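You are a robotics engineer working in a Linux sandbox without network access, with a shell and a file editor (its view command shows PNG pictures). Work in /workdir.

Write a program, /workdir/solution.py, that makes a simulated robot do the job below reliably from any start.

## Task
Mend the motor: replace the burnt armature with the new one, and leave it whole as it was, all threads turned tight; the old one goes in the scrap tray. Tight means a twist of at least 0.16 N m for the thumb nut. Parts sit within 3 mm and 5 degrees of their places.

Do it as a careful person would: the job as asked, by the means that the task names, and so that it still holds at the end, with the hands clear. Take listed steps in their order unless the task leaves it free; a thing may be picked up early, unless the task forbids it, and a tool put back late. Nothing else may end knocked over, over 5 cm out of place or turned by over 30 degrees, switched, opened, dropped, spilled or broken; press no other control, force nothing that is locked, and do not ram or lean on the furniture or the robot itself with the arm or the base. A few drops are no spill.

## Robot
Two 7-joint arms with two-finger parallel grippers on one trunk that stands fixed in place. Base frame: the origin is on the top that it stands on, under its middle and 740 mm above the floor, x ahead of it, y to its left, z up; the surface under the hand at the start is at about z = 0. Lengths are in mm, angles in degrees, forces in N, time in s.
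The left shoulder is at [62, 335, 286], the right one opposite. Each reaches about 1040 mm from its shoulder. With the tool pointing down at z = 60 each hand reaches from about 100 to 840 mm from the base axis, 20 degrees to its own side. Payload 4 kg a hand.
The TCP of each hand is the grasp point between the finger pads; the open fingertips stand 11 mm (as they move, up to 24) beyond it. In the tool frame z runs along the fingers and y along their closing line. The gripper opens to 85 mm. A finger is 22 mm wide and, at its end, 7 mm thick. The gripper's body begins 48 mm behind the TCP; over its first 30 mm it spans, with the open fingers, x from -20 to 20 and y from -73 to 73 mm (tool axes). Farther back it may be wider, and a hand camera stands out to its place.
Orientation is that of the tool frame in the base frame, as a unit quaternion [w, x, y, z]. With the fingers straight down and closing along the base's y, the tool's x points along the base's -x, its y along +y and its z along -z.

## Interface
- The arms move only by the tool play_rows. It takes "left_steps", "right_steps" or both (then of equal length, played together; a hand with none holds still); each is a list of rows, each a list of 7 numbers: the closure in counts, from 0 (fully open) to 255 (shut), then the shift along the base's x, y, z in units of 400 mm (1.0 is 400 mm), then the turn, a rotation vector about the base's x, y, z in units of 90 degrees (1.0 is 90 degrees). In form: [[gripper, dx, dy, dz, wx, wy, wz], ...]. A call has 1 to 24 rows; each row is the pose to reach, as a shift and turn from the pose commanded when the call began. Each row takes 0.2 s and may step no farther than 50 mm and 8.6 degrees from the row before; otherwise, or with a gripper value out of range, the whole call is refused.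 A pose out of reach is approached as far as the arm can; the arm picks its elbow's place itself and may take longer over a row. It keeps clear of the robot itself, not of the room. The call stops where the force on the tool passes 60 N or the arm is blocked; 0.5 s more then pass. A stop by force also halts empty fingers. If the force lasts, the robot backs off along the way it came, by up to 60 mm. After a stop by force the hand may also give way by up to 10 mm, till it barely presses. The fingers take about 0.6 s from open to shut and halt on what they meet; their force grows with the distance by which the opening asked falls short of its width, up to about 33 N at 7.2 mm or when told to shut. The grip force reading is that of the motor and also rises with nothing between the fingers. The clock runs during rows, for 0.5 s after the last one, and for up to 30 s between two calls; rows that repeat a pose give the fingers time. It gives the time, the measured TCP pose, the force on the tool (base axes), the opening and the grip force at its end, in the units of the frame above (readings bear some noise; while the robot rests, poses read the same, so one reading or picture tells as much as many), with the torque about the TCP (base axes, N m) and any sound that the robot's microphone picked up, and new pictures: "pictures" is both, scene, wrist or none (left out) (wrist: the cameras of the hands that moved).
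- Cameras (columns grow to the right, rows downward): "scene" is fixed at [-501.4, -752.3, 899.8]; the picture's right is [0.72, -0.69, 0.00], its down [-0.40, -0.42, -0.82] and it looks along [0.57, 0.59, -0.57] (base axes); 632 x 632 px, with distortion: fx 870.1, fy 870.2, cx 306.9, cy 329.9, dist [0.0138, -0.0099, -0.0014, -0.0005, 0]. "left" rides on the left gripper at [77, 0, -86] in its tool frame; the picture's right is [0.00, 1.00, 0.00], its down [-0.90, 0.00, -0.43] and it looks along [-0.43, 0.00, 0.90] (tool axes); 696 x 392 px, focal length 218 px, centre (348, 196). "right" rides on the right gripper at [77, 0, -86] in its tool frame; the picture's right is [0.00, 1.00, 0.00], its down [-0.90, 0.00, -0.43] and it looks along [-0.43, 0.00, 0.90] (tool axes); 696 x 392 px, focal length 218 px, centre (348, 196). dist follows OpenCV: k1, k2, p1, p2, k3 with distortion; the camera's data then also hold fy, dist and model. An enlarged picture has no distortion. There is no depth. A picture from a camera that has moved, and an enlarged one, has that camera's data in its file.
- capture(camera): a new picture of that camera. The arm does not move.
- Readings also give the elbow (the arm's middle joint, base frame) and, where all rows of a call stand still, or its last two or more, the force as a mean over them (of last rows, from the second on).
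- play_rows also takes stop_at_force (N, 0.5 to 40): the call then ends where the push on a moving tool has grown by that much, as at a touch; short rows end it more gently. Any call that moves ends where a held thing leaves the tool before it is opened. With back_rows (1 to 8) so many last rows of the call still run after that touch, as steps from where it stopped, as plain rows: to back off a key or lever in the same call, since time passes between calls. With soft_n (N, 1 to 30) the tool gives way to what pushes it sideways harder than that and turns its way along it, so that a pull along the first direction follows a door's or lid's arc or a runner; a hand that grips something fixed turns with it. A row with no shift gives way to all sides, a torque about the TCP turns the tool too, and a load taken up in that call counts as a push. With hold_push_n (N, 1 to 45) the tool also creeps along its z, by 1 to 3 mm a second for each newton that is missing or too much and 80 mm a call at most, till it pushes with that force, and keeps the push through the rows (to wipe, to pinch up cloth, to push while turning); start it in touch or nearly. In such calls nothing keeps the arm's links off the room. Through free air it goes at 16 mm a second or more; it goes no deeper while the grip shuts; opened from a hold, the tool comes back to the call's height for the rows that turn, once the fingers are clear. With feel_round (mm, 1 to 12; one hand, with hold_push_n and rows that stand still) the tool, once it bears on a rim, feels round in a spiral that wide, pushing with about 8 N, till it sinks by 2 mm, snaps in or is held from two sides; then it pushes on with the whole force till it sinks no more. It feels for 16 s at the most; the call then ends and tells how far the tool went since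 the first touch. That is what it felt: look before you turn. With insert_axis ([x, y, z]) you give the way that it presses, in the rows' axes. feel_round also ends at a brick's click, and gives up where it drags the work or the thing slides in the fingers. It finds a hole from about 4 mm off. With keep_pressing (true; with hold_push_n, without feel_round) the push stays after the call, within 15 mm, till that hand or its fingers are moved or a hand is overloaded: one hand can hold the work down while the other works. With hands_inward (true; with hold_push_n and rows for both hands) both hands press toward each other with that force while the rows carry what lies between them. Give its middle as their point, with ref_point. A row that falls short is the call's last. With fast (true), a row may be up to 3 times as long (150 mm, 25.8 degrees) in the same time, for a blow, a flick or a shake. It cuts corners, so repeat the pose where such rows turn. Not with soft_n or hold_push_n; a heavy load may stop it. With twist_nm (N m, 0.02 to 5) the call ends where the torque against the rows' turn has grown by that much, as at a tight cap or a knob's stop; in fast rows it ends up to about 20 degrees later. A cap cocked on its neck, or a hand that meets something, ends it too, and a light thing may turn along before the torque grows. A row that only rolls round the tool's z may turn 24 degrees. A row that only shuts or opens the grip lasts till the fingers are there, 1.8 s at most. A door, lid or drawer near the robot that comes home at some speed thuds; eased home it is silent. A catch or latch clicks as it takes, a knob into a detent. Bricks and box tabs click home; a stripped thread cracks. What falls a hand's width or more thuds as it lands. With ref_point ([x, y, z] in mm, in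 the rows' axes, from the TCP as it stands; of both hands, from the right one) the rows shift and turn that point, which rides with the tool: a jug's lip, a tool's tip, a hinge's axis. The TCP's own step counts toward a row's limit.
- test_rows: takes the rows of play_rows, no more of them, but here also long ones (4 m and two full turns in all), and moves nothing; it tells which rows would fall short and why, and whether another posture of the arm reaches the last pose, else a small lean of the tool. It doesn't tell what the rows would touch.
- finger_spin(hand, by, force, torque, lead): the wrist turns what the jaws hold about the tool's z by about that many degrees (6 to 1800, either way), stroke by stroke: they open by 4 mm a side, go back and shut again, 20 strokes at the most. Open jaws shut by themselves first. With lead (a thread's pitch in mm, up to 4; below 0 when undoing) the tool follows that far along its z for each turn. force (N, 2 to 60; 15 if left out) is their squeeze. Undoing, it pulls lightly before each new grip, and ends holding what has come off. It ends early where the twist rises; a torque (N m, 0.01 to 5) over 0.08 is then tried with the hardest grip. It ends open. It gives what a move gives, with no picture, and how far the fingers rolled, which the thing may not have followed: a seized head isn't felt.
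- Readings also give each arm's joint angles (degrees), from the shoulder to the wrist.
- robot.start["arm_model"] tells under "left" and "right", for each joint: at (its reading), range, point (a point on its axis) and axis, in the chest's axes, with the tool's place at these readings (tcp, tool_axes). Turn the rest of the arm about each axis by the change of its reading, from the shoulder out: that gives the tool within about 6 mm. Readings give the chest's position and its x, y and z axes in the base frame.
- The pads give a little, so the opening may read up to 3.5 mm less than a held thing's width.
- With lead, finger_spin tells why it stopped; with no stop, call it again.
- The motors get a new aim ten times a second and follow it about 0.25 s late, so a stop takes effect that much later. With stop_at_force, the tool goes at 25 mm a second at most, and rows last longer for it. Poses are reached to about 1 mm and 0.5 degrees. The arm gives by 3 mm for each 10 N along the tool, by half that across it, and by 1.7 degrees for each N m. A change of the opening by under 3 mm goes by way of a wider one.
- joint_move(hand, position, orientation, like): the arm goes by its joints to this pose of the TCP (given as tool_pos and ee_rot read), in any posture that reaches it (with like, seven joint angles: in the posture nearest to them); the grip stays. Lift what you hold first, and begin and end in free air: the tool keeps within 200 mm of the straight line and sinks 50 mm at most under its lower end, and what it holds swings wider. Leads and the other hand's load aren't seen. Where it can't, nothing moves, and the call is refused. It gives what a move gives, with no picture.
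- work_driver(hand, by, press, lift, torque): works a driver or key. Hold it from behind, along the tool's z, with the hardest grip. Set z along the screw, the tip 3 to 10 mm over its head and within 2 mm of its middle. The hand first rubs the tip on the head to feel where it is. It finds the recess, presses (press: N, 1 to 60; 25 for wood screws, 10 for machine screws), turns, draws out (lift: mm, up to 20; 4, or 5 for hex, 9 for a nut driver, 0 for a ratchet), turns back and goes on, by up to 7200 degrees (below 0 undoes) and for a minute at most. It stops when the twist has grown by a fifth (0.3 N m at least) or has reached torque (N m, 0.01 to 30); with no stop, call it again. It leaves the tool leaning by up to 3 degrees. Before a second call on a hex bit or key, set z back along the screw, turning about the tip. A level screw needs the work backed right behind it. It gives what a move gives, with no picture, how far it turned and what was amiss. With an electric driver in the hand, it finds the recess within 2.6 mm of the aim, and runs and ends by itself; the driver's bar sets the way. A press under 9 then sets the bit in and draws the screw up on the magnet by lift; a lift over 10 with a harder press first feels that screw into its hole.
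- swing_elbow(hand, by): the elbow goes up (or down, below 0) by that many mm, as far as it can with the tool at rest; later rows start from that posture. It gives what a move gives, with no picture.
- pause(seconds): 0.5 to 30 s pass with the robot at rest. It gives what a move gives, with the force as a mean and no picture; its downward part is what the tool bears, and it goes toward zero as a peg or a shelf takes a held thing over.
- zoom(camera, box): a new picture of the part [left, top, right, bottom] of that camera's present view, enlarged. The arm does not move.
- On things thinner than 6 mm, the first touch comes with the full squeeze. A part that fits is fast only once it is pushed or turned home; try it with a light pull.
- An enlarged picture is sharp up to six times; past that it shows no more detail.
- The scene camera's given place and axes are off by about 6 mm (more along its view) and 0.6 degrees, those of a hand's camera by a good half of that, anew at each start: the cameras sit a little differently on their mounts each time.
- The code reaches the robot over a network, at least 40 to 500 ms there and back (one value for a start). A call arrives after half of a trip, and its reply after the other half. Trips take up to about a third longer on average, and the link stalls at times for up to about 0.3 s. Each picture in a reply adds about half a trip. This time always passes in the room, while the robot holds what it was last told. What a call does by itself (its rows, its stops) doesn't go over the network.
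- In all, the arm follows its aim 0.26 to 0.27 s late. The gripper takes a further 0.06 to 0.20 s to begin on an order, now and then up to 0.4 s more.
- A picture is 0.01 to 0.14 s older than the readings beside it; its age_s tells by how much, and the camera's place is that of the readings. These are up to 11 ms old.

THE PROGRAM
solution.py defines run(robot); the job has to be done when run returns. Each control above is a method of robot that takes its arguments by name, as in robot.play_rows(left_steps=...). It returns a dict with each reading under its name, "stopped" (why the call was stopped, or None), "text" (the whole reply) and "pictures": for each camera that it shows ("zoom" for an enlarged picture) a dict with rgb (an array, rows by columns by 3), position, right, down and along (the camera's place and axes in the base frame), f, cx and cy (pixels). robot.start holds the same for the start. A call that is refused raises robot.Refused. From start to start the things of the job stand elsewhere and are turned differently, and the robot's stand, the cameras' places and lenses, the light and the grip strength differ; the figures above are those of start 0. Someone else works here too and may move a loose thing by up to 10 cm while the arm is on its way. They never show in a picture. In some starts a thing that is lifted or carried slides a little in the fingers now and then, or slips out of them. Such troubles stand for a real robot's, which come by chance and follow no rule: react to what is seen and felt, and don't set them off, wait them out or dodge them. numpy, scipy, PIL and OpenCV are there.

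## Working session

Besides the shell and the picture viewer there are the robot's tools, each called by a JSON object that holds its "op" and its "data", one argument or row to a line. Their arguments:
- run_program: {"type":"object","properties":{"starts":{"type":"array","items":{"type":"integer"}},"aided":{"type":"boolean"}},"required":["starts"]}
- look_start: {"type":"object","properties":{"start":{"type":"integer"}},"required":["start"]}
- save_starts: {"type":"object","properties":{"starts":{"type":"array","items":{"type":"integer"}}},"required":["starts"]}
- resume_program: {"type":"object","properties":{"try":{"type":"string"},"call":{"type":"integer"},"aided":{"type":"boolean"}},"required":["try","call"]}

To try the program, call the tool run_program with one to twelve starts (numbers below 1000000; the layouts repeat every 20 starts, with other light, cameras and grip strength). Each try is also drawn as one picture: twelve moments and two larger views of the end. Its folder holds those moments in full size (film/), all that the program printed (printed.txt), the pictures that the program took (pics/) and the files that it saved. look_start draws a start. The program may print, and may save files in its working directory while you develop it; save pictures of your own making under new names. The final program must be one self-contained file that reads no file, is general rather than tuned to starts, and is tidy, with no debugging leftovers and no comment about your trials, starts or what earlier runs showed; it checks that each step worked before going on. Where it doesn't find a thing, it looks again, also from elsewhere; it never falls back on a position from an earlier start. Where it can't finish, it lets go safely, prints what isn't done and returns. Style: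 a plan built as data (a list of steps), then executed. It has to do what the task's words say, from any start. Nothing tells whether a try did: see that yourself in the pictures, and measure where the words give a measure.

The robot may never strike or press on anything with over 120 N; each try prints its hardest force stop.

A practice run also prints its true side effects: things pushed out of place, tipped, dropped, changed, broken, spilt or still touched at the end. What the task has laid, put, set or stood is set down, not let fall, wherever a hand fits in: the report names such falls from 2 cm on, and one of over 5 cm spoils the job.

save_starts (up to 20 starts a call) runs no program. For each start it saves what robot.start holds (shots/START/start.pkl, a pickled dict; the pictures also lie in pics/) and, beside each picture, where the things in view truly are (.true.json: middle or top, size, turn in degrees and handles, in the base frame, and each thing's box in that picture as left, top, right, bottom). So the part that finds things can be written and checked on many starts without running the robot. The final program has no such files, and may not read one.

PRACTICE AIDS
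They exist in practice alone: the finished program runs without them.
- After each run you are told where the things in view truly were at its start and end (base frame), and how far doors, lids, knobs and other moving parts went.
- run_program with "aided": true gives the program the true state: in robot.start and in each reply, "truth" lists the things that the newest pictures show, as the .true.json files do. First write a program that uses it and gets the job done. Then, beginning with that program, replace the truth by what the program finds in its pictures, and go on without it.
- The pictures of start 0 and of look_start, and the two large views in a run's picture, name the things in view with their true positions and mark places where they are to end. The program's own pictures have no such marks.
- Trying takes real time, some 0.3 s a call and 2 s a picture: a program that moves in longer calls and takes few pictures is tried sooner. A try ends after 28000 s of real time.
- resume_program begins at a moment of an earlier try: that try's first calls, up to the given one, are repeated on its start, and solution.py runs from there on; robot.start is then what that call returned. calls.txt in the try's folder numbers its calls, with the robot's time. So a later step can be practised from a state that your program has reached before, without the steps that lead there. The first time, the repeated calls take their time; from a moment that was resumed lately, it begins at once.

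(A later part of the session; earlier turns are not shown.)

```bash
cd /workdir && sed -n 1,380p dev/p3_job.py
```

```text
# ---------------------------------------------------------------------------------------------
# The things of the job
# ---------------------------------------------------------------------------------------------

STUD_OFFSET, STUD_TOP, MOTOR_TOP = 36.0, 143.0, 146.0
HOUSING_TOP = 128.0     # a part whose top is higher rests on or in the motor
BRACKET_SEAT, NUT_SEAT, ARMATURE_SEAT = 122.0, 132.0, 16.0
NUT_LOOSE = 138.5       # the foot of a nut that rests on the start of the thread
THREAD_PITCH = 1.0
TIGHT = 0.25            # well over the 0.16 asked for
TRAY_HALF, TRAY_RIM, TRAY_FLOOR = np.array([85.0, 50.0]), 28.0, 4.0
SHAFT_RADIUS, CORE_RADIUS = 4.0, 17.5
CORE_END, PINCH = 22.0, 97.0    # from an armature's tip: where its core begins, and where the pads hold it
CORE_MIDDLE = 52.0              # where they take a lying one
PAD_END, PAD_HALF = 22.0, 11.0  # how far a closed pad reaches beyond the TCP, and to either side
RECOGNISED = 0.55               # the share of a thing's edges that a picture has to show
STEEPEST = 0.55                 # the cosine of the slant beyond which a ring looks like any straight edge

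NUT_EDGES = np.vstack([circle(11.9, 14), circle(3.45, 14, count=20)])
BOSS_EDGES = np.vstack([circle(10.7, 14), circle(8.45, 14), circle(4.7, 14, count=20)])
PLATE_EDGES = np.vstack([rectangle(96, 26, 10), mirrored(circle(3.4, 10, STUD_OFFSET, count=20), X)])
ARMATURE_EDGES = np.vstack([circle(11.3, 103.7, count=40), circle(3.95, 117, count=20)])
LYING_EDGES = shifted(mirrored(np.vstack(      # round the middle of its core, with x toward the tip
    [segment((-start, radius, 0), (-end, radius, 0), count)
     for start, end, radius, count in ((2, 12, 3.8, 4), (37, 68, 17, 10), (88, 102, 11, 7), (107, 116, 3.8, 4))]
    + [segment((-along, 0.7, radius - 0.2), (-along, 4.5, radius - 0.4), 4)
       for along, radius in ((34.5, 17), (69.5, 17), (103.7, 11))]), Y), (CORE_MIDDLE, 0, CORE_RADIUS))

MOTOR = Shape(np.vstack([mirrored(shifted(NUT_EDGES, (STUD_OFFSET, 0, NUT_SEAT)), X),
                         shifted(BOSS_EDGES, (0, 0, BRACKET_SEAT)),
                         mirrored(segment((-22, 13, NUT_SEAT), (22, 13, NUT_SEAT), 12), Y)]))
MOTOR_BASE = np.vstack([rectangle(92, 66, 12, 10), rectangle(136, 24, 6, 16)])
TRAY = Shape(np.vstack([mirrored(segment((-70, 49, TRAY_RIM), (70, 49, TRAY_RIM), 28), Y),
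                        mirrored(segment((84, -35, TRAY_RIM), (84, 35, TRAY_RIM), 20), X)]),
             mirrored(mirrored(segment((10, 35, 15), (70, 35, 15), 5), X), Y))


@dataclass(eq=False)
class Kind:
    """A sort of part, in one way of resting."""
    edges: np.ndarray
    spots: np.ndarray       # points on it that show its tint
    period: float           # it looks the same after this turn; 0 if it is round
    height: float
    radius: float
    grip_z: float           # the TCP's height over its foot
    width: float            # between the pads
    entry: float = 0.0      # the height of its foot where it begins to enter its seat
    push: float = 0.0       # what it takes to seat it
    leeway: float = 0.9     # how far to either side of its edges they are looked for
    rolled: "Kind" = None   # if it has fallen: how it rests after a quarter turn that takes its x down
    swerve: float = 0.0     # and by how much its yaw then differs

    @property
    def free(self):
        """What there is to measure of its pose."""
        return (X, Y, YAW) if self.period else (X, Y)

    @property
    def opening(self):
        """That of fingers that come down round it."""
        return self.width + 16

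    def look(self, arm, pose, reach):
        low, high = self.edges[:, :3].min(axis=0), self.edges[:, :3].max(axis=0)
        return arm.look(placed(pose, (low + high) / 2), (high - low).max() / 2 + reach + 6)

    def fit(self, views, pose, reach, swing):
        """Its best pose in the views, within reach and swing of the given one, and the share of edges that agree."""
        yaws = pose[YAW] + (np.arange(-swing, swing + 1, 1.5) if self.period else np.zeros(1))
        pose, _ = search(views, Shape(self.edges), pose, (reach, reach), 0.5, yaws)
        return refine(views, self.edges, pose, self.free, (1.3 * self.leeway, self.leeway))

    def fit_askew(self, views, pose):
        """Its best pose if it is perched on something, higher than the given pose and at any slant."""
        slant, fits = np.degrees(np.arctan(13 / self.radius)), []
        yaws = pose[YAW] + (np.arange(-9, 10, 3) if self.period else np.arange(0, 180, 20))
        for lift, pitch in ((0, 0), (10, 0), (20, 0), (6, -slant), (6, slant)):
            start, _ = search(views, Shape(pitched(self.edges, pitch)), pose[:3] + lift * UP, (14, 14), 1.0, yaws)
            start[PITCH] = pitch
            fits.append(refine(views, self.edges, start, range(6), (4, 3, 2, 1.3 * self.leeway, self.leeway)))
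        return max(fits, key=lambda fit: fit[1])[0]

    def agreement(self, views, pose):
        """The share of its edges that the views show in this pose, or a little beside it."""
        return np.mean([refine([view], self.edges, pose, (X, Y), (1.6 * self.leeway, self.leeway))[1]
                        for view in views])

    def measure(self, view, pose, reach):
        """Its pose in the view, if it is about as given; else None."""
        pose, agree = self.fit([view], pose, reach, 9)
        return pose if agree > RECOGNISED else None


NUT = Kind(NUT_EDGES, circle(8, 14, count=8), period=0, height=14, radius=12, grip_z=28, width=23.6,
           entry=STUD_TOP, push=4)
NUT_ON_RIM = Kind(np.vstack([mirrored(hoop(11.7, 4.8, 12), X), hoop(7.3, 8.8, 12),
                             mirrored(segment((-3.5, 11.7, 12), (3.5, 11.7, 12), 5), Y)]),
                  segment((0, -6, 22), (0, 6, 22), 4), period=360, height=24, radius=14, grip_z=28, width=23.6,
                  leeway=1.2, rolled=NUT)
NUT_FLIPPED = Kind(np.vstack([circle(11.9, 10, count=24), circle(7.2, 14), circle(3.6, 14, count=12)]),
                   circle(9, 10, count=8), period=0, height=14, radius=12, grip_z=26, width=23.6, rolled=NUT_ON_RIM)

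BRACKET = Kind(np.vstack([PLATE_EDGES, BOSS_EDGES]), mirrored(segment((15, 0, 10), (28, 0, 10), 4), X), period=180,
               height=14, radius=50, grip_z=25, width=26, entry=STUD_TOP, push=6)
BRACKET_ON_END = Kind(rectangle(10, 26, 96, 2), segment((0, -9, 96), (0, 9, 96), 4), period=180, height=96, radius=14,
                      grip_z=100, width=26, rolled=BRACKET)
BRACKET_FLIPPED = Kind(np.vstack([shifted(PLATE_EDGES, (0, 0, 4)), circle(4.7, 14, count=20)]), BRACKET.spots,
                       period=180, height=14, radius=50, grip_z=27, width=26, rolled=BRACKET_ON_END)
BRACKET_ON_SIDE = Kind(np.vstack([shifted(rectangle(96, 10, 26), (0, -2, 0)), segment((-6, 7, 22), (6, 7, 22), 10)]),
                       segment((-40, -2, 26), (40, -2, 26), 8), period=360, height=26, radius=50, grip_z=28, width=12,
                       rolled=BRACKET_ON_END, swerve=-90)

ARMATURE = Kind(ARMATURE_EDGES, np.vstack([circle(8, 103.7, count=8), circle(13, 78, count=8)]), period=0,
                height=118, radius=18, grip_z=112, width=22.7, entry=95, push=10)
LYING = Kind(LYING_EDGES, np.vstack([segment((-49, 0, 29), (-22, 0, 29), 6), segment((21, 0, 31), (28, 0, 31), 2)]),
             period=360, height=35, radius=60, grip_z=30.5, width=34.5, leeway=1.8, rolled=ARMATURE)


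@dataclass(eq=False)
class Part:
    name: str
    kinds: tuple                # the ways in which it may rest, the proper one first
    tint: Callable
    kind: Kind = None
    home: np.ndarray = None     # its pose in the whole motor
    pose: np.ndarray = None     # where it was last seen or put
    lost: bool = False
    holder: Arm = None
    in_hand: float = 0.0        # its yaw from the holder's heading
    below: float = 0.0          # its foot under the holder's TCP
    barred: list = field(default_factory=list)      # (place, heading) of a hand that got nowhere with it

    def __post_init__(self):
        self.kind = self.kinds[0]

    @property
    def on_bench(self):
        return not self.holder and not self.lost and self.pose is not None and self.top[Z] < HOUSING_TOP

    @property
    def top(self):
        return self.pose[:3] + self.kind.height * UP

    @property
    def carry_z(self):
        return MOTOR_TOP + 16 + self.kind.grip_z

    @property
    def outline(self):
        return placed(self.pose, self.kind.edges[:, :3])

    @property
    def askew(self):
        return bool(self.pose[PITCH:].any())

    @contextmanager
    def trying(self, heading):
        """Bars a hand from coming at it this way again, should that lead to a setback."""
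        self.barred.append((self.pose, heading))
        yield
        self.barred.pop()

    def is_barred(self, point, heading):
        return self.on_bench and any(apart(point, place) < 8 and abs(wrap(heading - way, 180)) < 50
                                     for place, way in self.barred)

    def recognise(self, views, kind, near):
        """Whether the views show this part about as guessed. If so, notes how and where it rests."""
        kinds = self.kinds if near[Z] + kind.height < HOUSING_TOP else [kind]
        flat = [(kind, kind.fit(views, near, 12, kind.period / 2)[0]) for kind in kinds]
        slanted = [(kind, kind.fit_askew(views, pose)) for kind, pose in flat[:2]]
        perched = [(kind, pose) for kind, pose in slanted if attitude(pose).apply(UP)[Z] > STEEPEST
                   and (placed(pose, kind.edges[:, :3]) - kind.edges[:, :3])[:, Z].max() > near[Z] + 5]
        fits = []
        for kind, pose in flat + perched:
            agree = kind.agreement(views, pose)
            tint = np.nan_to_num([self.tint(view, placed(pose, kind.spots[:, :3])[None], 1.5) for view in views])
            if min(agree, tint.mean()) > RECOGNISED:
                fits.append((agree - pose[PITCH:].any() * kind.leeway / 6, kind, pose))     # a slant must fit better
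        if not fits:
            return False
        _, kind, pose = max(fits, key=lambda fit: fit[0])
        self.kind, self.pose, self.lost = kind, pose, False
        return True


def pinch_point(tip, heading, tilt):
    """Where an armature is pinched while it lies over by tilt, away from heading, having stood upright on tip.

    It rocks first on the rim of its shaft, then on the rim of its core.
    """
    sin, cos = np.sin(np.radians(tilt)), np.cos(np.radians(tilt))
    rims = [(PINCH, SHAFT_RADIUS, SHAFT_RADIUS),
            (PINCH - CORE_END, CORE_RADIUS, SHAFT_RADIUS + np.hypot(CORE_END, CORE_RADIUS - SHAFT_RADIUS))]
    height, back = max((along * cos + radius * sin, pivot + along * sin - radius * cos)
                       for along, radius, pivot in rims)
    return tip - back * level(heading) + height * UP


def tipping_point(tip, heading, lean, tilt):
    """The TCP for that, with the tool leaning toward heading."""
    return pinch_point(tip, heading, tilt) - tool_turn(heading, lean).apply([0, 0, ARMATURE.grip_z - PINCH])


# ---------------------------------------------------------------------------------------------
# Room for the hand
# ---------------------------------------------------------------------------------------------

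BENCH_MIDDLE, BENCH_REACH, CELL = np.array([270.0, 0.0, 0.0]), (280.0, 420.0), 5.0


def column(point, radius, top):
    """Points on the outside of an upright cylinder."""
    return np.vstack([circle(radius, z, point[X], point[Y], count=12)[:, :3] for z in np.arange(top, 0, -15)])


def crowding(obstacles, point, turn, opening, depth):
    """How much the obstacle points crowd a hand that needs depth before and behind its pads; 0 if all are clear."""
    local = turn.inv().apply(obstacles[np.linalg.norm(obstacles - point, axis=1) < 330] - point)
    pad = opening / 2
    boxes = [(-depth, depth, pad + 10, 24), (-20, 20, pad + 20, 6), (-20, 20, pad + 34, -8),
             (-40, 40, 73, -40), (0, 100, 35, -62)]     # in the tool's axes: x from and to, y either way, z up to
    distance = np.min([np.linalg.norm(np.maximum(0, [np.maximum(back - local[:, X], local[:, X] - front),
                                                     np.abs(local[:, Y]) - half, local[:, Z] - end]), axis=0)
                       for back, front, half, end in boxes], axis=0)
    return float((np.maximum(0, 1 - distance / 20) ** 3).sum())


class Bench:
    """What stands where, as last seen."""

    def __init__(self):
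        self.cells = grid(BENCH_MIDDLE, BENCH_REACH, CELL, 0.0)
        self.heights = np.zeros(self.cells.shape[:2])
        self.motor = self.tray = None
        self.nuts = [Part(name, (NUT, NUT_FLIPPED, NUT_ON_RIM), golden) for name in ("first nut", "second nut")]
        self.bracket = Part("end bracket", (BRACKET, BRACKET_FLIPPED, BRACKET_ON_SIDE, BRACKET_ON_END), steely)
        self.burnt = Part("burnt armature", (ARMATURE, LYING), dull)
        self.new = Part("new armature", (ARMATURE, LYING), golden)
        self.parts = [*self.nuts, self.bracket, self.burnt, self.new]

    def set_motor(self, pose):
        self.motor = pose
        seats = [(self.nuts[0], -STUD_OFFSET, NUT_SEAT), (self.nuts[1], STUD_OFFSET, NUT_SEAT),
                 (self.bracket, 0, BRACKET_SEAT), (self.burnt, 0, ARMATURE_SEAT), (self.new, 0, ARMATURE_SEAT)]
        for part, along, z in seats:
            part.home = pose_at(placed(pose, [along, 0, z]), pose[YAW])
            if part is not self.new:
                part.pose = part.home

    def held_by(self, arm):
        return next((part for part in self.parts if part.holder is arm), None)

    def loose(self, but=None):
        return [part for part in self.parts if part.on_bench and part is not but]

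    def distances(self, point):
        return np.linalg.norm(self.cells[..., :2] - point[:2], axis=2)

    def within(self, point, radius):
        return self.distances(point) < radius

    def in_tray(self, points, margin=0.0):
        local = (points[..., :3] - self.tray[:3]) @ turned(self.tray[YAW]).as_matrix()
        return (np.abs(local[..., :2]) < TRAY_HALF + margin).all(axis=-1)

    def resting(self, pose):
        """The pose, set level on the mat or on the floor of the tray."""
        return pose_at(at_height(pose, TRAY_FLOOR * self.in_tray(pose)), pose[YAW])

    def carve(self, views):
        """Heights from several views: nothing stands where any of them sees through to the mat."""
        self.heights[:] = 0
        standing = np.ones(self.heights.shape, bool)
        for z in range(0, 260, 20):
            standing &= ~np.any([view.shows_mat(self.cells + z * UP) for view in views], axis=0)
            self.heights += 20 * standing
        self.heights[self.within(self.motor, 62) | self.in_tray(self.cells, 8)] = 1

    def motor_points(self):
        return np.vstack([column(self.motor, 30, 96), placed(self.motor, MOTOR_BASE[:, :3]),
                          *(column(nut.home, 10, STUD_TOP) for nut in self.nuts)])

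    def obstacles(self, target):
        """Points on everything that the hand must miss when it goes for the target part.

        The views leave heights too great at the edges of things, where they are taken to slope.
        """
        cells, outline = self.cells[::2, ::2], target.outline[:, :2]
        heights = np.minimum(self.heights, 15 + 2 * CELL * distance_transform_edt(self.heights > 1))[::2, ::2]
        own = KDTree(np.vstack([outline, (outline + outline.mean(axis=0)) / 2]))
        heights *= own.query(cells[..., :2])[0] > 7 + target.kind.height / 8
        points = [cells[heights >= z] + z * UP for z in range(20, 261, 20)]
        points += [column(TRUNK, 55, 400), placed(self.tray, TRAY.edges[:, :3]), self.motor_points()]
        points += [column(part.pose, CORE_RADIUS, part.top[Z]) if part.kind is ARMATURE else part.outline[::4]
                   for part in self.loose(target)]
        return np.vstack(points)

    def free_spot(self, arm, part):
        """Bare mat near the motor, with room for the part and the hand. The best is kept for the bracket."""
        taken, tall = self.heights > 0, (self.heights > 90) | self.within(self.motor, 45)
        for other in self.loose():
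            taken |= self.within(other.pose, other.kind.radius)
            if other.kind is ARMATURE:
                tall |= self.within(other.pose, 25)
        if part.kind is NUT and not self.bracket.on_bench:
            taken |= self.within(self.free_spot(arm, self.bracket), BRACKET.radius)
        room = np.minimum(distance_transform_edt(~taken) * CELL - part.kind.radius,
                          (distance_transform_edt(~tall) * CELL - 45) / 2)
        wanted, spread, handy = (70, 80, 460) if part.kind.rolled else (30, 0, 600)
        x, y, reach = self.cells[..., X], self.cells[..., Y], self.distances(arm.shoulder)
        merit = np.minimum(room, wanted) - 0.04 * self.distances(self.motor) - 0.3 * np.maximum(reach - handy, 0)
        merit[(reach < 290) | (reach > 600) | self.within(arm.other_shoulder, 255)] = -np.inf
        merit[(x < 175) | (x > 360 + spread) | (np.abs(y) > 310 + spread)] = -np.inf
        return self.cells[np.unravel_index(merit.argmax(), merit.shape)]


# ---------------------------------------------------------------------------------------------
# The job
# ---------------------------------------------------------------------------------------------

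STROKE = 120.0          # a stroke on a nut runs from this far on one side of the wrist's middle to the other
STROKE_LEAD = 2 * STROKE / 360 * THREAD_PITCH
NUT_OPENING = NUT.width + 11
LIGHT_GRIP = ARMATURE.width - 3.5       # lets an armature swivel between the pads
OUTLOOKS = [((310, -250), (253, -50), (253, 150)), ((230, 190), (320, 30), (330, -140), (340, -330)),
            ((200, -100), (170, 40), (150, 200))]
SIDEWAYS = np.arange(-105, 106, 15)     # the rolls of the wrist that are tried for setting a part down
TIPPING = (50.0, -40.0)                 # the leans of a hand before and after it gives a part a quarter turn
PUSH = 55                               # how far a part that cannot be gripped where it lies is pushed
PUSH_LEANS = (0, -20, 20, -40, 40)
ATTEMPTS = 12


class Job:
    def __init__(self, robot):
        self.link = Link(robot)
        self.right, self.left = Arm(self.link, "right"), Arm(self.link, "left")
        self.bench = Bench()

    def use(self, arm):
        """Clears the other arm away, and readies this one."""
        (self.left if arm is self.right else self.right).park()
        if arm.elbow_has_sunk:
            arm.park()
        return arm

    # Finding things

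    def outlooks(self):
        """Sets of pictures of the whole bench, each from other places than the one before."""
        arm = self.use(self.right)
        if not self.bench.held_by(arm):
            arm.park()
        for places in OUTLOOKS:
            views = []
            for place in places:
                arm.travel(at_height(place, 340), 0.0)
                views.append(arm.look(at_height(place, 0), 225))
            yield views

    def find_motor(self):
        for views in self.outlooks():
            pose, score = search_heights(views, MOTOR, BENCH_MIDDLE, BENCH_REACH, 2.0, np.arange(0, 180, 4))
            if score > 0.45:
                self.bench.set_motor(pose_at(at_height(pose, 0), pose[YAW]))
                return
        raise Setback("the motor is not to be seen")

    def gauge(self, arm):
        """Measures the motor, and with it how this arm's camera sits."""
        motor, views = self.bench.motor, []
        self.use(arm).climb(LOOKOUT)
        for roll, z, back in ((-125, 310, 100), (-90, 185, 0), (-35, 210, 60), (30, 185, 0), (100, 300, 90)):
            heading = arm.azimuth(motor) + roll
            arm.travel(at_height(motor[:3] - back * level(heading), z), heading)
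            views.append(arm.look(at_height(motor, MOTOR_TOP - 6), 56))
```

```bash
cd /workdir && sed -n 381,900p dev/p3_job.py
```

```text
        mount, pose, agree = fit_mount(views, MOTOR, motor)
        if agree < 0.7:
            raise Setback("the pictures of the motor don't agree")
        arm.mount = mount
        self.bench.set_motor(pose)

    def surveys(self):
        """The sets of pictures that show the tray; with each, the tray and what else stands about are mapped."""
        for views in self.outlooks():
            tray, score = search(views, TRAY, BENCH_MIDDLE, BENCH_REACH, 2.0, np.arange(0, 180, 2))
            if score > 0.4:
                self.bench.tray = tray
                self.bench.carve(views)
                yield views

    def survey(self):
        if next(self.surveys(), None) is None:
            raise Setback("the tray is not to be seen")

    def guesses(self, part):
        """How and where a part may rest: as it last did, or as the pictures of the bench suggest."""
        last_yaw = 0.0
        if part.pose is not None:
            last_yaw = part.pose[YAW]
            yield part.kind, self.bench.resting(part.pose) if part.top[Z] < HOUSING_TOP else part.pose
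        for views in self.surveys():
            found = []
            for kind in part.kinds:
                avoid = [other.pose for other in self.bench.loose(part)]
                yaws = last_yaw + np.arange(-kind.period / 2, kind.period / 2 + 1, 3)
                for _ in range(4):
                    pose, score = search(views, Shape(kind.edges, kind.spots, part.tint), BENCH_MIDDLE, BENCH_REACH,
                                         1.5, yaws, avoid)
                    avoid.append(pose)
                    found.append((score, kind, pose))
            for score, kind, pose in sorted(found, key=lambda guess: -guess[0])[:8]:
                if score > 0.15:
                    yield kind, self.bench.resting(pose)

    def find(self, part):
        """Tries one guess after another with two looks from above."""
        arm = self.use(self.right)
        for kind, pose in self.guesses(part):
            arm.climb(LOOKOUT)
            arm.opening, views = FULL_GAP, []
            for place, heading in arm.viewpoints(pose):
                arm.travel(place, heading)
                views.append(kind.look(arm, pose, 12))
            if views and part.recognise(views, kind, pose):
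                return
        raise Setback(f"the {part.name} is not to be seen")

    def sight(self, arm, part, reach):
        """Measures a part that has to be within reach of where it is thought to be."""
        pose = part.pose if part.askew else part.kind.measure(part.kind.look(arm, part.pose, reach), part.pose, reach)
        if pose is None:
            part.lost = True
            raise Setback(f"the {part.name} is not where it was")
        part.pose = pose

    def sight_in_hand(self, part):
        """The pose of a held part, which may have slid down between the pads."""
        arm, kind = part.holder, part.kind
        gripped = pose_at(arm.pos - part.below * UP, arm.heading + part.in_hand)
        view = kind.look(arm, gripped, 10)
        pose, _ = search([view], Shape(kind.edges), gripped, (16, 16), 0.5, [gripped[YAW]])
        slid, _ = refine([view], kind.edges, pose, (*kind.free, Z), (2.0, 1.2, 0.9))
        pose = kind.measure(view, slid if slid[Z] < gripped[Z] - 2 else pose, 4)
        if pose is None:
            raise Setback(f"the {part.name} does not sit in the fingers as it should")
        part.below = arm.pos[Z] - pose[Z]
        return pose

    def check_seat(self, arm, part):
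        """Looks whether a part sits where it was put."""
        put = part.pose
        self.sight(arm, part, 5)
        if apart(part.pose, put) > 2.5:
            raise Setback(f"the {part.name} does not sit as it should")

    def check_tray(self, arm):
        tray = self.bench.tray
        _, score = search([arm.look(tray[:3], 110)], TRAY, tray, (6, 6), 1.5, tray[YAW] + np.arange(-4, 5, 2))
        if score < 0.25:
            arm.rise(self.bench.burnt.carry_z)
            self.survey()
            raise Setback("the tray is not where it was")

    # Taking and putting

    def grips(self, arm, part, foot, headings, leans=(0.0,)):
        """(cost, heading) for each heading at which the arm can work on a part there; room for the hand is cheap."""
        obstacles, kind, point = self.bench.obstacles(part), part.kind, foot[:3] + part.kind.grip_z * UP
        return [(sum(crowding(obstacles, point, tool_turn(heading, lean), kind.opening, kind.radius) for lean in leans)
                 + abs(arm.roll(point, heading)) / 400, heading) for heading in headings
                if all(arm.reaches(at_height(point, z), heading, lean) for z in (point[Z], HOVER) for lean in leans)
                and arm.reaches(at_height(point, part.carry_z), heading) and not part.is_barred(point, heading)]

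    def roomy_heading(self, arm, part, foot, headings, leans=(0.0,)):
        choices = self.grips(arm, part, foot, headings, leans) or self.grips(arm, part, foot, headings)
        if not choices:
            raise Setback(f"the place for the {part.name} is out of reach")
        return min(choices)[1]

    def best_grip(self, part, leans=(0.0,)):
        """The cost, heading and arm of the best grip on a part. What is in the motor is gripped across the studs."""
        headings = part.pose[YAW] + np.arange(0, 360, 15 if part.on_bench and not part.kind.period else 180)
        choices = [(np.inf, None, None)]
        for arm in (self.right, self.left):
            for cost, heading in self.grips(arm, part, part.pose, headings, leans):
                if part.kind is BRACKET:
                    cost += 2 * (abs(arm.roll(part.home, heading + part.home[YAW] - part.pose[YAW])) > ROLL_RANGE)
                if arm is self.left:
                    cost += 1000 if part is self.bench.burnt else 1
                choices.append((cost, heading, arm))
        return min(choices, key=lambda choice: choice[0])

    def pushes(self, part):
        """(cost, arm, heading, lean, start, end) for each push on a part; a long one may be pushed at a slant.

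        Room for the hand, most of all by the motor, and for the part is cheap, and so is a place within easy reach.
        """
        obstacles, outline = np.vstack([self.bench.obstacles(part), *[self.bench.motor_points()] * 5]), part.outline
        footprint, middle = KDTree(obstacles[:, :2]), at_height(outline.mean(axis=0), 6)
        for side, slant in product(range(0, 360, 15), (0, -25, 25) if part.kind.radius > 30 else (0,)):
            local, way = turned(-side).apply(outline - middle), level(side + slant)
            back = middle + local[np.abs(local[:, Y]) < 18, X].min() * level(side)
            tips = back - 18 * level(side) + np.outer([0, 28, 18 + PUSH], way)
            room = [footprint.query((outline + shift * way)[:, :2])[0].min() for shift in range(10, PUSH, 10)]
            gain = 3 * np.log(1 + np.minimum(room, 40)).sum() - max(apart(middle + PUSH * way, AHEAD), 150) / 4
            for arm, heading, lean in product((self.right, self.left), side + np.arange(0, 360, 90), PUSH_LEANS):
                turn = tool_turn(heading, lean)
                path = tips - turn.apply([0, 0, PAD_END])
                ends = [at_height(point, z) for point in path[::2] for z in (point[Z], HOVER)]
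                if all(arm.reaches(point, heading, lean) for point in ends) and not part.is_barred(path[0], heading):
                    cost = sum(crowding(obstacles, point, turn, 0, PAD_HALF) for point in path) - gain
                    yield cost + (arm is self.left) + abs(lean) / 20 + abs(slant) / 8, arm, heading, lean, *path[::2]

    def push_clear(self, part):
        """Slides a part along the bench with shut fingertips."""
        best = min(self.pushes(part), key=lambda push: push[0], default=None)
        if not best:
            raise Setback(f"the {part.name} is out of reach")
        _, arm, heading, lean, start, end = best
        part.barred.append((start, heading))
        part.lost = True
        self.use(arm).rise(HOVER)
        arm.opening = 0
        arm.travel(at_height(start, HOVER), heading, lean)
        arm.align(start, 1.5)
        if arm.feel(start[Z], 5.0, 4.0):
            arm.go(arm.aim + 2 * UP)
        if arm.pos[Z] - PAD_END < part.top[Z] - 3:
            arm.line(at_height(end, arm.aim[Z]), 4, stop_at_force=10.0)
            arm.go(arm.aim - 4 * level(bearing(end - start)))
        arm.rise(HOVER, 10)

    def approach(self, part, leans=(0.0,)):
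        """Brings the better placed hand over a part, square to it. Returns its arm."""
        _, heading, arm = self.best_grip(part, leans)
        if not arm:
            raise Setback(f"the {part.name} is out of reach")
        self.use(arm).rise(HOVER)
        arm.opening = part.kind.opening
        with part.trying(heading):
            arm.travel(at_height(part.pose, HOVER), heading)
        self.sight(arm, part, 12)
        twist = wrap(part.pose[YAW] - arm.heading, 180) if part.kind.period else 0.0
        arm.go(at_height(part.pose, HOVER), turn=turned(twist) * arm.aim_turn)
        return arm

    def descend(self, arm, part, z):
        with part.trying(arm.heading):
            if arm.feel(z, 6.0, 4.0):
                raise Setback(f"the hand met something at the {part.name}")

    def shut_on(self, arm, part):
        arm.grip(0)
        if abs(arm.gap - part.kind.width) > 3:
            if arm.gap > 3:
                part.barred.append((part.pose, arm.heading))
            part.lost = True
            raise Setback(f"the fingers closed to {arm.gap:.0f} mm on the {part.name}")

    def reach_round(self, part):
        """Brings open fingers down round a part, looking as they go. Returns their arm."""
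        arm = self.approach(part)
        self.descend(arm, part, part.top[Z] + 32)
        arm.align(part.pose[:3], 1.5)
        self.sight(arm, part, 4)
        self.descend(arm, part, part.pose[Z] + part.kind.grip_z)
        self.sight(arm, part, 4)
        arm.align(part.pose[:3])
        arm.grip(part.kind.width + 4)
        return arm

    def take(self, part):
        """Grips a part where it rests, and lifts it. Returns the arm that holds it."""
        if part.kind is NUT:
            self.unscrew(part)
        if not part.holder:
            if part.on_bench and (part.askew or self.best_grip(part)[0] == np.inf):
                self.push_clear(part)
                raise Setback(f"the {part.name} had to be pushed clear first")
            arm = self.reach_round(part)
            self.shut_on(arm, part)
            if not self.lift(arm, part, 15.0):
                raise Setback(f"the {part.name} sticks in the motor")
        return part.holder

    def lift(self, arm, part, pull):
        """Lifts the part that the fingers have shut on, unless the motor holds it with more than pull."""
        start, in_motor = arm.aim, not part.on_bench
        part.holder, part.in_hand, part.below = arm, wrap(part.pose[YAW] - arm.heading), arm.pos[Z] - part.pose[Z]
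        if in_motor and arm.feel(part.kind.entry + part.below + 6, pull, pull / 4):
            part.holder = None
            arm.go(start, 2)
            return False
        arm.rise(part.carry_z)
        self.check_hold(part)
        return True

    def check_hold(self, part):
        if part.holder.gap < part.kind.width - 5:
            raise Setback(f"the {part.name} has slipped out of the fingers")

    def carry(self, part, point, heading, lean=0.0):
        part.holder.travel(point, heading, lean)
        self.check_hold(part)

    def let_go(self, arm, part, pose):
        arm.grip(part.kind.width + 12)
        part.holder, part.pose, part.barred = None, pose, []

    def set_down(self, part, spot):
        """Lowers a part from over the spot till it rests there, and lets go."""
        arm = part.holder
        arm.go(spot + (part.below + 20) * UP)
        self.check_hold(part)
        if not arm.feel(spot[Z] + part.below - 8, 3.0) or arm.pos[Z] > spot[Z] + part.below + 16:
            raise Setback(f"the {part.name} did not come to rest")
        self.let_go(arm, part, pose_at(at_height(arm.pos, spot[Z]), arm.heading + part.in_hand))
        arm.rise(HOVER)

    def lay_aside(self, part):
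        """Sets a part down on bare mat; one that has fallen over, where there is room to set it right."""
        if part.on_bench:
            return
        arm = self.take(part)
        leans, stand_off = (TIPPING, 90) if part.kind.rolled else ((0.0,), 50)
        for _ in range(5):
            spot = self.bench.free_spot(arm, part)
            heading = self.roomy_heading(arm, part, spot, arm.azimuth(spot) + SIDEWAYS, leans)
            self.carry(part, at_height(spot - stand_off * level(heading), part.carry_z), heading)
            if arm.look(spot, 100).shows_mat(grid(spot, (30, 30), 3, 0)).mean() > 0.95:
                self.carry(part, at_height(spot, part.carry_z), heading)
                return self.set_down(part, spot)
            self.bench.heights[self.bench.within(spot, 45)] = 120
        raise Setback("no bare place was found")

    def roll_over(self, part):
        """Takes a fallen part with the hand leaning one way, and sets it down with the hand leaning the other."""
        for tolerance in (2, 6):
            if part.askew or self.best_grip(part, TIPPING)[0] > tolerance:
                self.take(part)
                self.lay_aside(part)
        arm, kind = self.approach(part, TIPPING), part.kind
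        backward = abs(wrap(part.pose[YAW] - arm.heading)) > 90
        before, after = (tool_turn(arm.heading, lean) for lean in (TIPPING[::-1] if backward else TIPPING))
        foot, beyond = pose_at(part.pose, arm.heading + 180 * backward + kind.swerve), [0, 0, 13]
        point = foot[:3] + kind.height / 2 * UP - before.apply(beyond)
        lowest = before.apply([[-PAD_HALF, 0, PAD_END], [PAD_HALF, 0, PAD_END]])[:, Z].min()
        arm.go(at_height(point, HOVER), turn=before)
        self.descend(arm, part, max(point[Z], foot[Z] - lowest + 2.5))
        part.lost = True
        self.shut_on(arm, part)
        arm.rise(110)
        arm.go(at_height(foot[:3] - after.apply(beyond), 110), turn=after)
        if not arm.feel(foot[Z] + 15, 3.0, 2.5):
            raise Setback(f"the {part.name} did not come to rest")
        self.let_go(arm, part, foot)
        arm.go(arm.aim - after.apply([0, 0, 40]), 10)
        arm.go(at_height(foot, HOVER), turn=tool_turn(arm.heading))
        part.kind = kind.rolled
        self.find(part)
        if part.kind is not kind.rolled:
            raise Setback(f"the {part.name} did not stay as it was put")

    def seat(self, part):
        """Puts a part into its place in the motor; a nut comes to rest on the start of its thread."""
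        if part.holder:
            self.lay_aside(part)
        while part.kind.rolled:
            self.roll_over(part)
        arm, kind = self.take(part), part.kind
        goal = pose_at(at_height(part.home, NUT_LOOSE if kind is NUT else part.home[Z]), part.home[YAW])
        heading = arm.azimuth(goal) if kind is NUT else goal[YAW] - (part.in_hand if kind.period else 0)
        if abs(arm.roll(goal, heading)) > (ROLL_RANGE if kind.period else 90):
            heading += 180
        part.pose = goal
        self.carry(part, at_height(goal, part.carry_z), heading)
        held = self.sight_in_hand(part)
        twist = turned(wrap(goal[YAW] - held[YAW], kind.period) if kind.period else 0)
        point = goal[:3] - twist.apply(held[:3] - arm.pos)
        arm.go(at_height(point, arm.aim[Z]), turn=twist * arm.aim_turn)
        arm.align(point, 1.5)
        if not arm.feel(kind.entry + part.below + 4, 4.0, 4.0):
            arm.align(point)
            arm.feel(point[Z] - 5, kind.push, 1.5 if kind is NUT else 3.0)
        if arm.pos[Z] > point[Z] + 2.5:
            arm.play([(arm.opening, arm.aim, arm.aim_turn)] * 2, hold_push_n=8.0, feel_round=4.0)
        self.check_hold(part)
        if arm.pos[Z] > point[Z] + 2.5:
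            raise Setback(f"the {part.name} did not go down to its seat")
        self.let_go(arm, part, goal)
        arm.rise(HOVER, 10)
        self.check_seat(arm, part)

    # The nuts

    def come_to_nut(self, nut, roll):
        """Brings the open fingers round a nut that is on its stud."""
        arm = self.use(self.right)
        arm.rise(HOVER)
        arm.opening = NUT_OPENING
        arm.travel(at_height(nut.home, HOVER), arm.azimuth(nut.home) + roll)
        self.sight(arm, nut, 5)
        arm.align(nut.home[:3], 1.5)
        self.descend(arm, nut, nut.pose[Z] + NUT.grip_z)
        arm.align(nut.home[:3])
        return arm

    def regrip(self, arm, nut, roll):
        """Opens the fingers, turns the wrist to roll and grips the nut anew."""
        rows = [(NUT_OPENING, arm.aim, arm.aim_turn), *arm.rolling(NUT_OPENING, roll)]
        if arm.play([*rows, (0, *rows[-1][1:])]) or abs(arm.gap - NUT.width) > 3:
            raise Setback(f"the fingers did not get hold of the {nut.name}")

    def unscrew(self, nut):
        """Turns a nut off its thread, and lifts it off the stud."""
        if nut.holder or nut.on_bench:
            return
        arm = self.come_to_nut(nut, -STROKE)
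        for _ in range(15):
            self.regrip(arm, nut, -STROKE)
            rise = min(STROKE_LEAD, NUT_LOOSE - nut.pose[Z])
            if arm.play(arm.rolling(0, STROKE, rise)):
                raise Setback(f"the {nut.name} would not turn")
            nut.pose = pose_at(at_height(nut.home, nut.pose[Z] + rise))
            if nut.pose[Z] > NUT_LOOSE - 1 and self.lift(arm, nut, 6.0):
                return
        raise Setback(f"the {nut.name} did not come off")

    def run_down(self, nut):
        """Turns a nut down its stud till it bears on the bracket."""
        arm = self.come_to_nut(nut, STROKE)
        for _ in range(14):
            self.regrip(arm, nut, STROKE)
            sink = min(STROKE_LEAD, nut.pose[Z] - NUT_SEAT)
            if arm.play(arm.rolling(0, -STROKE, -sink), twist_nm=0.15):
                nut.pose = nut.home
                return arm
            nut.pose = pose_at(at_height(nut.home, nut.pose[Z] - sink))
        raise Setback(f"the {nut.name} did not run down")

    def tighten(self, nut):
        """Runs a nut down and turns it on in small steps, reading the twist after each."""
        if nut.holder or nut.on_bench:
            self.seat(nut)
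        arm = self.run_down(nut)
        arm.grip(NUT_OPENING)
        arm.align(nut.home[:3], 0.8)
        self.regrip(arm, nut, 60)
        twists = [0.0]
        while np.mean(twists[-2:]) < TIGHT and (len(twists) < 12 or np.mean(twists[-6:]) < 0.19):
            if arm.roll(arm.aim, arm.heading) < -STROKE:
                raise Setback(f"the {nut.name} did not get tight")
            arm.play([(0, arm.aim, turned(-4) * arm.aim_turn)])
            twists.append(arm.read("torque")[Z])
        arm.grip(NUT_OPENING)
        arm.rise(HOVER)
        self.check_seat(arm, nut)

    # The burnt armature

    def way_into_tray(self, arm, lean):
        """Which way the burnt armature is to point when it lies, and where its tip is to stand."""
        bench, choices = self.bench, []
        obstacles = bench.obstacles(bench.burnt)
        for swing in (0, 180, -12, 12, 168, 192):
            for aside in (0, -8, 8):
                heading = bench.tray[YAW] + swing
                tip = placed(bench.tray, [0, aside, TRAY_FLOOR]) + 62 * level(heading)
                points = [tipping_point(tip, heading, lean, tilt) for tilt in (lean, 55, 88)]
                if all(arm.reaches(point, heading, lean)
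                       for point in (*points, at_height(points[0], bench.burnt.carry_z))):
                    cost = sum(crowding(obstacles, point, tool_turn(heading, lean), ARMATURE.opening, ARMATURE.radius)
                               for point in points)
                    cost += abs(aside) / 20 + abs(wrap(swing, 180)) / 25 + abs(arm.roll(points[0], heading)) / 200
                    choices.append((cost, heading, tip))
        if not choices:
            raise Setback("the tray is out of reach")
        return min(choices, key=lambda choice: choice[0])[1:]

    def lay_in_tray(self, part):
        """Stands an armature's tip on the floor of the tray, and lets it lie over in a light grip."""
        arm, lean = self.take(part), 22.0
        heading, tip = self.way_into_tray(arm, lean)
        start = tipping_point(tip, heading, lean, lean)
        self.carry(part, at_height(start, part.carry_z), heading, lean)
        for lift in (55, 18):
            self.check_tray(arm)
            arm.go(start + lift * UP)
        self.check_hold(part)
        self.check_tray(arm)
        if not arm.feel(start[Z] - 10, 2.5, 2.0):
            raise Setback("the floor of the tray was not felt")
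        slid = max(arm.pos[Z] - start[Z] - 1, 0)
        arm.grip(LIGHT_GRIP)
        arm.play([(arm.opening, tipping_point(tip, heading, lean, tilt) + slid * UP, arm.aim_turn)
                  for tilt in np.linspace(lean, 86, 24)], stop_at_force=8.0)
        self.let_go(arm, part, pose_at(placed(pose_at(pinch_point(tip, heading, 90), heading),
                                              [PINCH - CORE_MIDDLE, 0, -CORE_RADIUS]), heading))
        part.kind = LYING
        arm.go(arm.aim - arm.aim_turn.apply([0, 0, 50]), 10)
        arm.climb(LOOKOUT)

    def lift_into_tray(self, part):
        """Takes an armature that has fallen over to the tray as it lies."""
        arm, tray = self.take(part), self.bench.tray
        heading = self.roomy_heading(arm, part, tray, tray[YAW] + np.array([0, 180]))
        self.carry(part, at_height(tray, part.carry_z), heading)
        self.check_tray(arm)
        self.set_down(part, at_height(tray, TRAY_FLOOR))

    def scrap(self, part):
        """Lays an armature in the tray, and looks whether it lies there."""
        def lies_in_tray():
            return part.on_bench and part.kind is LYING and self.bench.in_tray(part.outline).all()

        if not lies_in_tray():
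            (self.lift_into_tray if part.kind is LYING else self.lay_in_tray)(part)
            self.find(part)
        if not lies_in_tray():
            raise Setback(f"the {part.name} does not lie in the tray")

    # The whole

    def back_off(self):
        """Fingers that carry nothing open, and the hands rise clear."""
        for arm in (self.right, self.left):
            part = self.bench.held_by(arm)
            if part and arm.gap < part.kind.width - 5:
                part.holder, part.lost = None, True
            if part and part.holder:
                arm.rise(part.carry_z, 10)
                continue
            if arm.opening < NUT_OPENING:
                arm.grip(max(arm.gap + 11, NUT_OPENING))
            arm.rise(HOVER, 10)
            arm.climb(LOOKOUT)

    def recover(self):
        self.back_off()
        for part in self.bench.parts:
            if part.lost:
                self.find(part)

    def clear(self):
        """Sets down what is still held, and takes the hands away."""
        self.back_off()
        for part in self.bench.parts:
            if part.holder:
                self.lay_aside(part)
        for arm in (self.right, self.left):
            arm.park()

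    def plan(self):
        bench = self.bench
        first, second = bench.nuts
        return [
            ("find the motor", self.find_motor),
            ("gauge the left camera", self.gauge, self.left),
            ("gauge the right camera", self.gauge, self.right),
            ("find the new armature", self.find, bench.new),
            ("unscrew the first nut", self.unscrew, first),
            ("lay the first nut aside", self.lay_aside, first),
            ("unscrew the second nut", self.unscrew, second),
            ("lay the second nut aside", self.lay_aside, second),
            ("lay the end bracket aside", self.lay_aside, bench.bracket),
            ("look at the new armature again", self.find, bench.new),
            ("look over the bench", self.survey),
            ("put the burnt armature in the tray", self.scrap, bench.burnt),
            ("put the new armature in", self.seat, bench.new),
            ("put the end bracket on", self.seat, bench.bracket),
            ("set the first nut on its stud", self.seat, first),
            ("tighten the first nut", self.tighten, first),
            ("set the second nut on its stud", self.seat, second),
            ("tighten the second nut", self.tighten, second),
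            ("take the hands away", self.clear),
        ]


def carry_out(robot, name, action, mend):
    """Tries a step till it works, mending in between. Tells whether it did."""
    for attempt in range(ATTEMPTS):
        try:
            if attempt:
                mend()
            action()
            return True
        except (Setback, robot.Refused) as trouble:
            print(f"{name}: {trouble}")
    return False


def run(robot):
    job = Job(robot)
    plan = job.plan()
    for number, (name, step, *arguments) in enumerate(plan):
```

```bash
cd /workdir && sed -n 900,910p dev/p3_job.py; cat dev/plan.py; cat dev/ed.py; cat dev/hook.py; cat dev/t_slip.py; ls
```

```text
    for number, (name, step, *arguments) in enumerate(plan):
        if not carry_out(robot, name, partial(step, *arguments), job.recover):
            carry_out(robot, "let go safely", job.clear, job.back_off)
            print("Not done:", "; ".join(entry[0] for entry in plan[number:]))
            return
    print("The motor is mended.")
import sys; sys.path.insert(0,'/workdir/dev')
from lab import *
def load(f):
    st=pickle.load(open('/workdir/runs/'+f+'.pkl','rb')); job=Job.__new__(Job); job.bench=Bench()
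    for side,d in st["arms"].items():
        a=Arm.__new__(Arm); vars(a).update(d); a.other_shoulder=a.shoulder*[1,-1,1]; setattr(job,side,a)
    vars(job.bench).update(st["bench"])
    job.bench.heights=np.pad(job.bench.heights,((job.bench.cells.shape[0]-job.bench.heights.shape[0],0),(0,0)))
    for p,d in zip(job.bench.parts,st["parts"]):
        vars(p).update(d); p.barred=[]; p.kind=globals()[d["kind"]]; p.holder=d["holder"] and getattr(job,d["holder"])
    return job
def show(job,part,n=4):
    hs=part.pose[YAW]+np.arange(0,360,15 if not part.kind.period else 180)
    g=sorted((round(c,1),a.side,round(wrap(h))) for a in (job.right,job.left) for c,h in job.grips(a,part,part.pose,hs)); print(' grips',g[:6])
    import time; t=time.time()
    for c,a,h,l,s,e in sorted(job.pushes(part),key=lambda p:p[0])[:n]: print('  push',round(c,1),a.side,round(wrap(h)),l,s.round(),'way',round(bearing(e-s)))
    print('  t',round(time.time()-t,1))
class Ed:
    def __init__(s,p): s.p='/workdir/dev/'+p; s.s=open(s.p).read()
    def rep(s,a,b,n=1):
        assert s.s.count(a)==n,(s.s.count(a),a); s.s=s.s.replace(a,b)
    def between(s,a,b,new):
        i=s.s.index(a); j=s.s.index(b,i); s.s=s.s[:i]+new+s.s[j:]
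    def save(s): open(s.p,'w').write(s.s)


# ---- dev hook ----
import pickle as _pk, sys as _sys, functools as _ft
_LOG = open("log.txt", "w"); _ST = {"n": 0, "t": 0, "views": [], "truth": {}}
def _log(*a):
    print("%4d %6.1f" % (_ST["n"], _ST["t"]), *a, file=_LOG, flush=True)
def _r(a, k=1): return np.round(np.asarray(a, float), k).tolist()
_call0 = Link.call
_NAMES = ("thumb nut", "end bracket", "burnt armature", "new armature", "scrap tray", "motor leaflet")
def _call(self, control, **k):
    r = _call0(self, control, **k); _ST["n"] += 1; _ST["t"] = r.get("time", _ST["t"])
    side = k.get("hand") or k.get("camera") or ("left" if "left_steps" in k else "right")
    if control != "zoom":
        g = lambda n: r.get(f"{side}_{n}")
        ex = [l[:170] for l in r["text"].split("\n") if l and not l.startswith(("left_", "right_", "chest", "time", "stopped")) and "allow a turn" not in l]
        _log("   ", control[:5], side[0], len(k.get(side + "_steps", [])), {a: b for a, b in k.items() if a in ("stop_at_force", "twist_nm", "feel_round", "hold_push_n")} or "", g("tool_pos"), "F", g("contact_force"), "T", g("torque"), "gap", g("finger_gap"), g("gripper_force"), "J", _r(g("joint angles"), 0), (r["stopped"] or "")[:90], ex or "")
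    for t in r.get("truth", []) or []:
        if t["name"] in _NAMES and "centre" in t:
            _log("        T", t["name"], t["centre"], t["yaw"], t["tilt"])
    return r
Link.call = _call
_view0 = View.__init__
def _view(self, picture, arm):
    _view0(self, picture, arm)
    _ST["views"].append((_ST["n"], arm.side, arm.pos, arm.turn.as_quat(), arm.mount.copy())); _pk.dump(_ST["views"], open("views.pkl", "wb"))
    _log("    view", len(_ST["views"]) - 1)
View.__init__ = _view
def _wrapf(name):
    f = globals()[name]
    def g(*a, **k):
        r = f(*a, **k)
        if _sys._getframe(1).f_code.co_name not in ("<genexpr>", "fit_mount", "fit_askew", "fit", "agreement", "<listcomp>"): _log("   >", name, [_r(x, 2) for x in r if x is not None])
        return r
    globals()[name] = g
for _n in ("search", "search_heights", "refine", "fit_mount"): _wrapf(_n)
def _wrapm(name):
    f = getattr(Job, name)
    @_ft.wraps(f)
    def g(self, *a, **k):
        _log("==", name, [getattr(x, "name", getattr(x, "side", "")) for x in a])
        try: return f(self, *a, **k)
        except Exception as e:
            _log("!!", name, repr(e)); raise
    setattr(Job, name, g)
for _n, _f in list(vars(Job).items()):
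    if callable(_f) and not isinstance(_f, staticmethod) and _n not in ("__init__", "use", "outlooks", "surveys", "guesses", "plan", "grips", "check_hold", "regrip"): _wrapm(_n)
_KN = {v: k for k, v in globals().items() if isinstance(v, Kind)}
_askew0 = Kind.fit_askew
def _askew(self, views, pose):
    r = _askew0(self, views, pose); _log("   > askew", _KN[self], _r(r)); return r
Kind.fit_askew = _askew
_agree0 = Kind.agreement
def _agree(self, views, pose):
    r = _agree0(self, views, pose); _log("   > agree", _KN[self], _r(pose), round(r, 2)); return r
Kind.agreement = _agree
_push0 = Job.pushes
def _push(self, part):
    r = list(_push0(self, part))
    if r: b = min(r, key=lambda p: p[0]); _log("   push", round(b[0], 1), b[1].side, b[2], b[3], _r(b[4]), _r(b[5]))
    return r
Job.pushes = _push
_find0 = Job.find
def _find(self, part):
    _find0(self, part); _log("   found", part.name, _KN[part.kind], _r(part.pose))
Job.find = _find
def _save_state(job):
    b = job.bench
    _pk.dump({"arms": {a.side: {k: v for k, v in vars(a).items() if k != "link"} for a in (job.left, job.right)},
              "bench": {k: getattr(b, k) for k in ("heights", "motor", "tray")},
              "parts": [{**{k: v for k, v in vars(p).items() if k not in ("kinds", "tint")}, "kind": _KN[p.kind], "holder": p.holder and p.holder.side} for p in b.parts]},
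             open("state_%d.pkl" % _ST["n"], "wb"))
def _load_state(robot, f):
    st = _pk.load(open(f, "rb")); job = Job.__new__(Job); job.link = Link(robot); job.bench = Bench()
    for side, d in st["arms"].items():
        a = Arm.__new__(Arm); vars(a).update(d); a.link = job.link; a.other_shoulder = a.shoulder * [1, -1, 1]; setattr(job, side, a)
    vars(job.bench).update(st["bench"])
    job.bench.heights = np.pad(job.bench.heights, ((job.bench.cells.shape[0] - job.bench.heights.shape[0], 0), (0, 0)))
    for p, d in zip(job.bench.parts, st["parts"]):
        vars(p).update(d); p.barred = []; p.kind = globals()[d["kind"]]; p.holder = d["holder"] and getattr(job, d["holder"])
    job.link.call("pause", seconds=0.5)
    return job
_carry0 = carry_out
def carry_out(robot, name, action, mend):
    _log("#### STEP", name)
    if getattr(mend, "__self__", None) is not None and _ST["n"]: _save_state(mend.__self__)
    return _carry0(robot, name, action, mend)
def _truth(job, name, near=None, cams=("right", "scene")):
    tr = [t for c in cams for t in job.link.call("capture", camera=c).get("truth", []) if name in t["name"] and "centre" in t]
    if near is not None: tr.sort(key=lambda t: apart(t["centre"], near))
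    return tr and (tr[0]["centre"], tr[0]["yaw"], tr[0]["tilt"])

import random as _rnd
_SL = {"at": None, "done": set(), "rng": None, "what": ""}
_lift0 = Job.lift
def _lift(self, arm, part, pull):
    if _SL["rng"] is None: _SL["rng"] = _rnd.Random(str(self.link.robot.start["left_tool_pos"]))
    key = (part.name, part.pose[Z] > 10)
    if key not in _SL["done"] and _SL["rng"].random() < _P:
        _SL["at"] = _ST["t"] + _SL["rng"].uniform(1.0, 4.0); _SL["what"] = key; _SL["part"] = part
    return _lift0(self, arm, part, pull)
Job.lift = _lift
_P = 0.6
_play0 = Arm.play
def _play(self, poses, **o):
    if _SL["at"] is not None and _SL["part"].holder is not self and _SL["part"].holder is None: _SL["at"] = None
    if _SL["at"] is not None and _SL["part"].holder is self and poses[0][0] == 0:
        t, before = _ST["t"] + 0.4, self.aim
        for i, (g, p, q) in enumerate(poses[:24]):
            t += max(0.2, np.linalg.norm(p - before) / 25 if "stop_at_force" in o else 0); before = p
            if t > _SL["at"]:
                poses = list(poses) + [poses[-1]] * max(0, i + 5 - len(poses))
                poses = [(_SL["part"].kind.width + 9 if i <= k < i + 3 else g, p, q) for k, (g, p, q) in enumerate(poses)]
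                _SL["at"] = None; _SL["done"].add(_SL["what"])
                _log("## SLIP", _SL["what"], _r(p))
                try: return _play0(self, poses, **o)
                finally:
                    self.opening = 0
                    self.link.robot.pause(seconds=1.0)
                    tr = self.link.robot.capture(camera=self.side).get("truth", []) + self.link.robot.capture(camera="scene").get("truth", [])
                    nm = _SL["what"][0].split()[-1] if "nut" in _SL["what"][0] else _SL["what"][0]
                    print("SLIP", _SL["what"], _r(p, 0), sorted({(tuple(int(v) for v in t["centre"]), t["tilt"]) for t in tr if nm in t["name"] and "centre" in t}))
    return _play0(self, poses, **o)
Arm.play = _play
__pycache__
dev
pics
runs
shots
solution.py
start0
```

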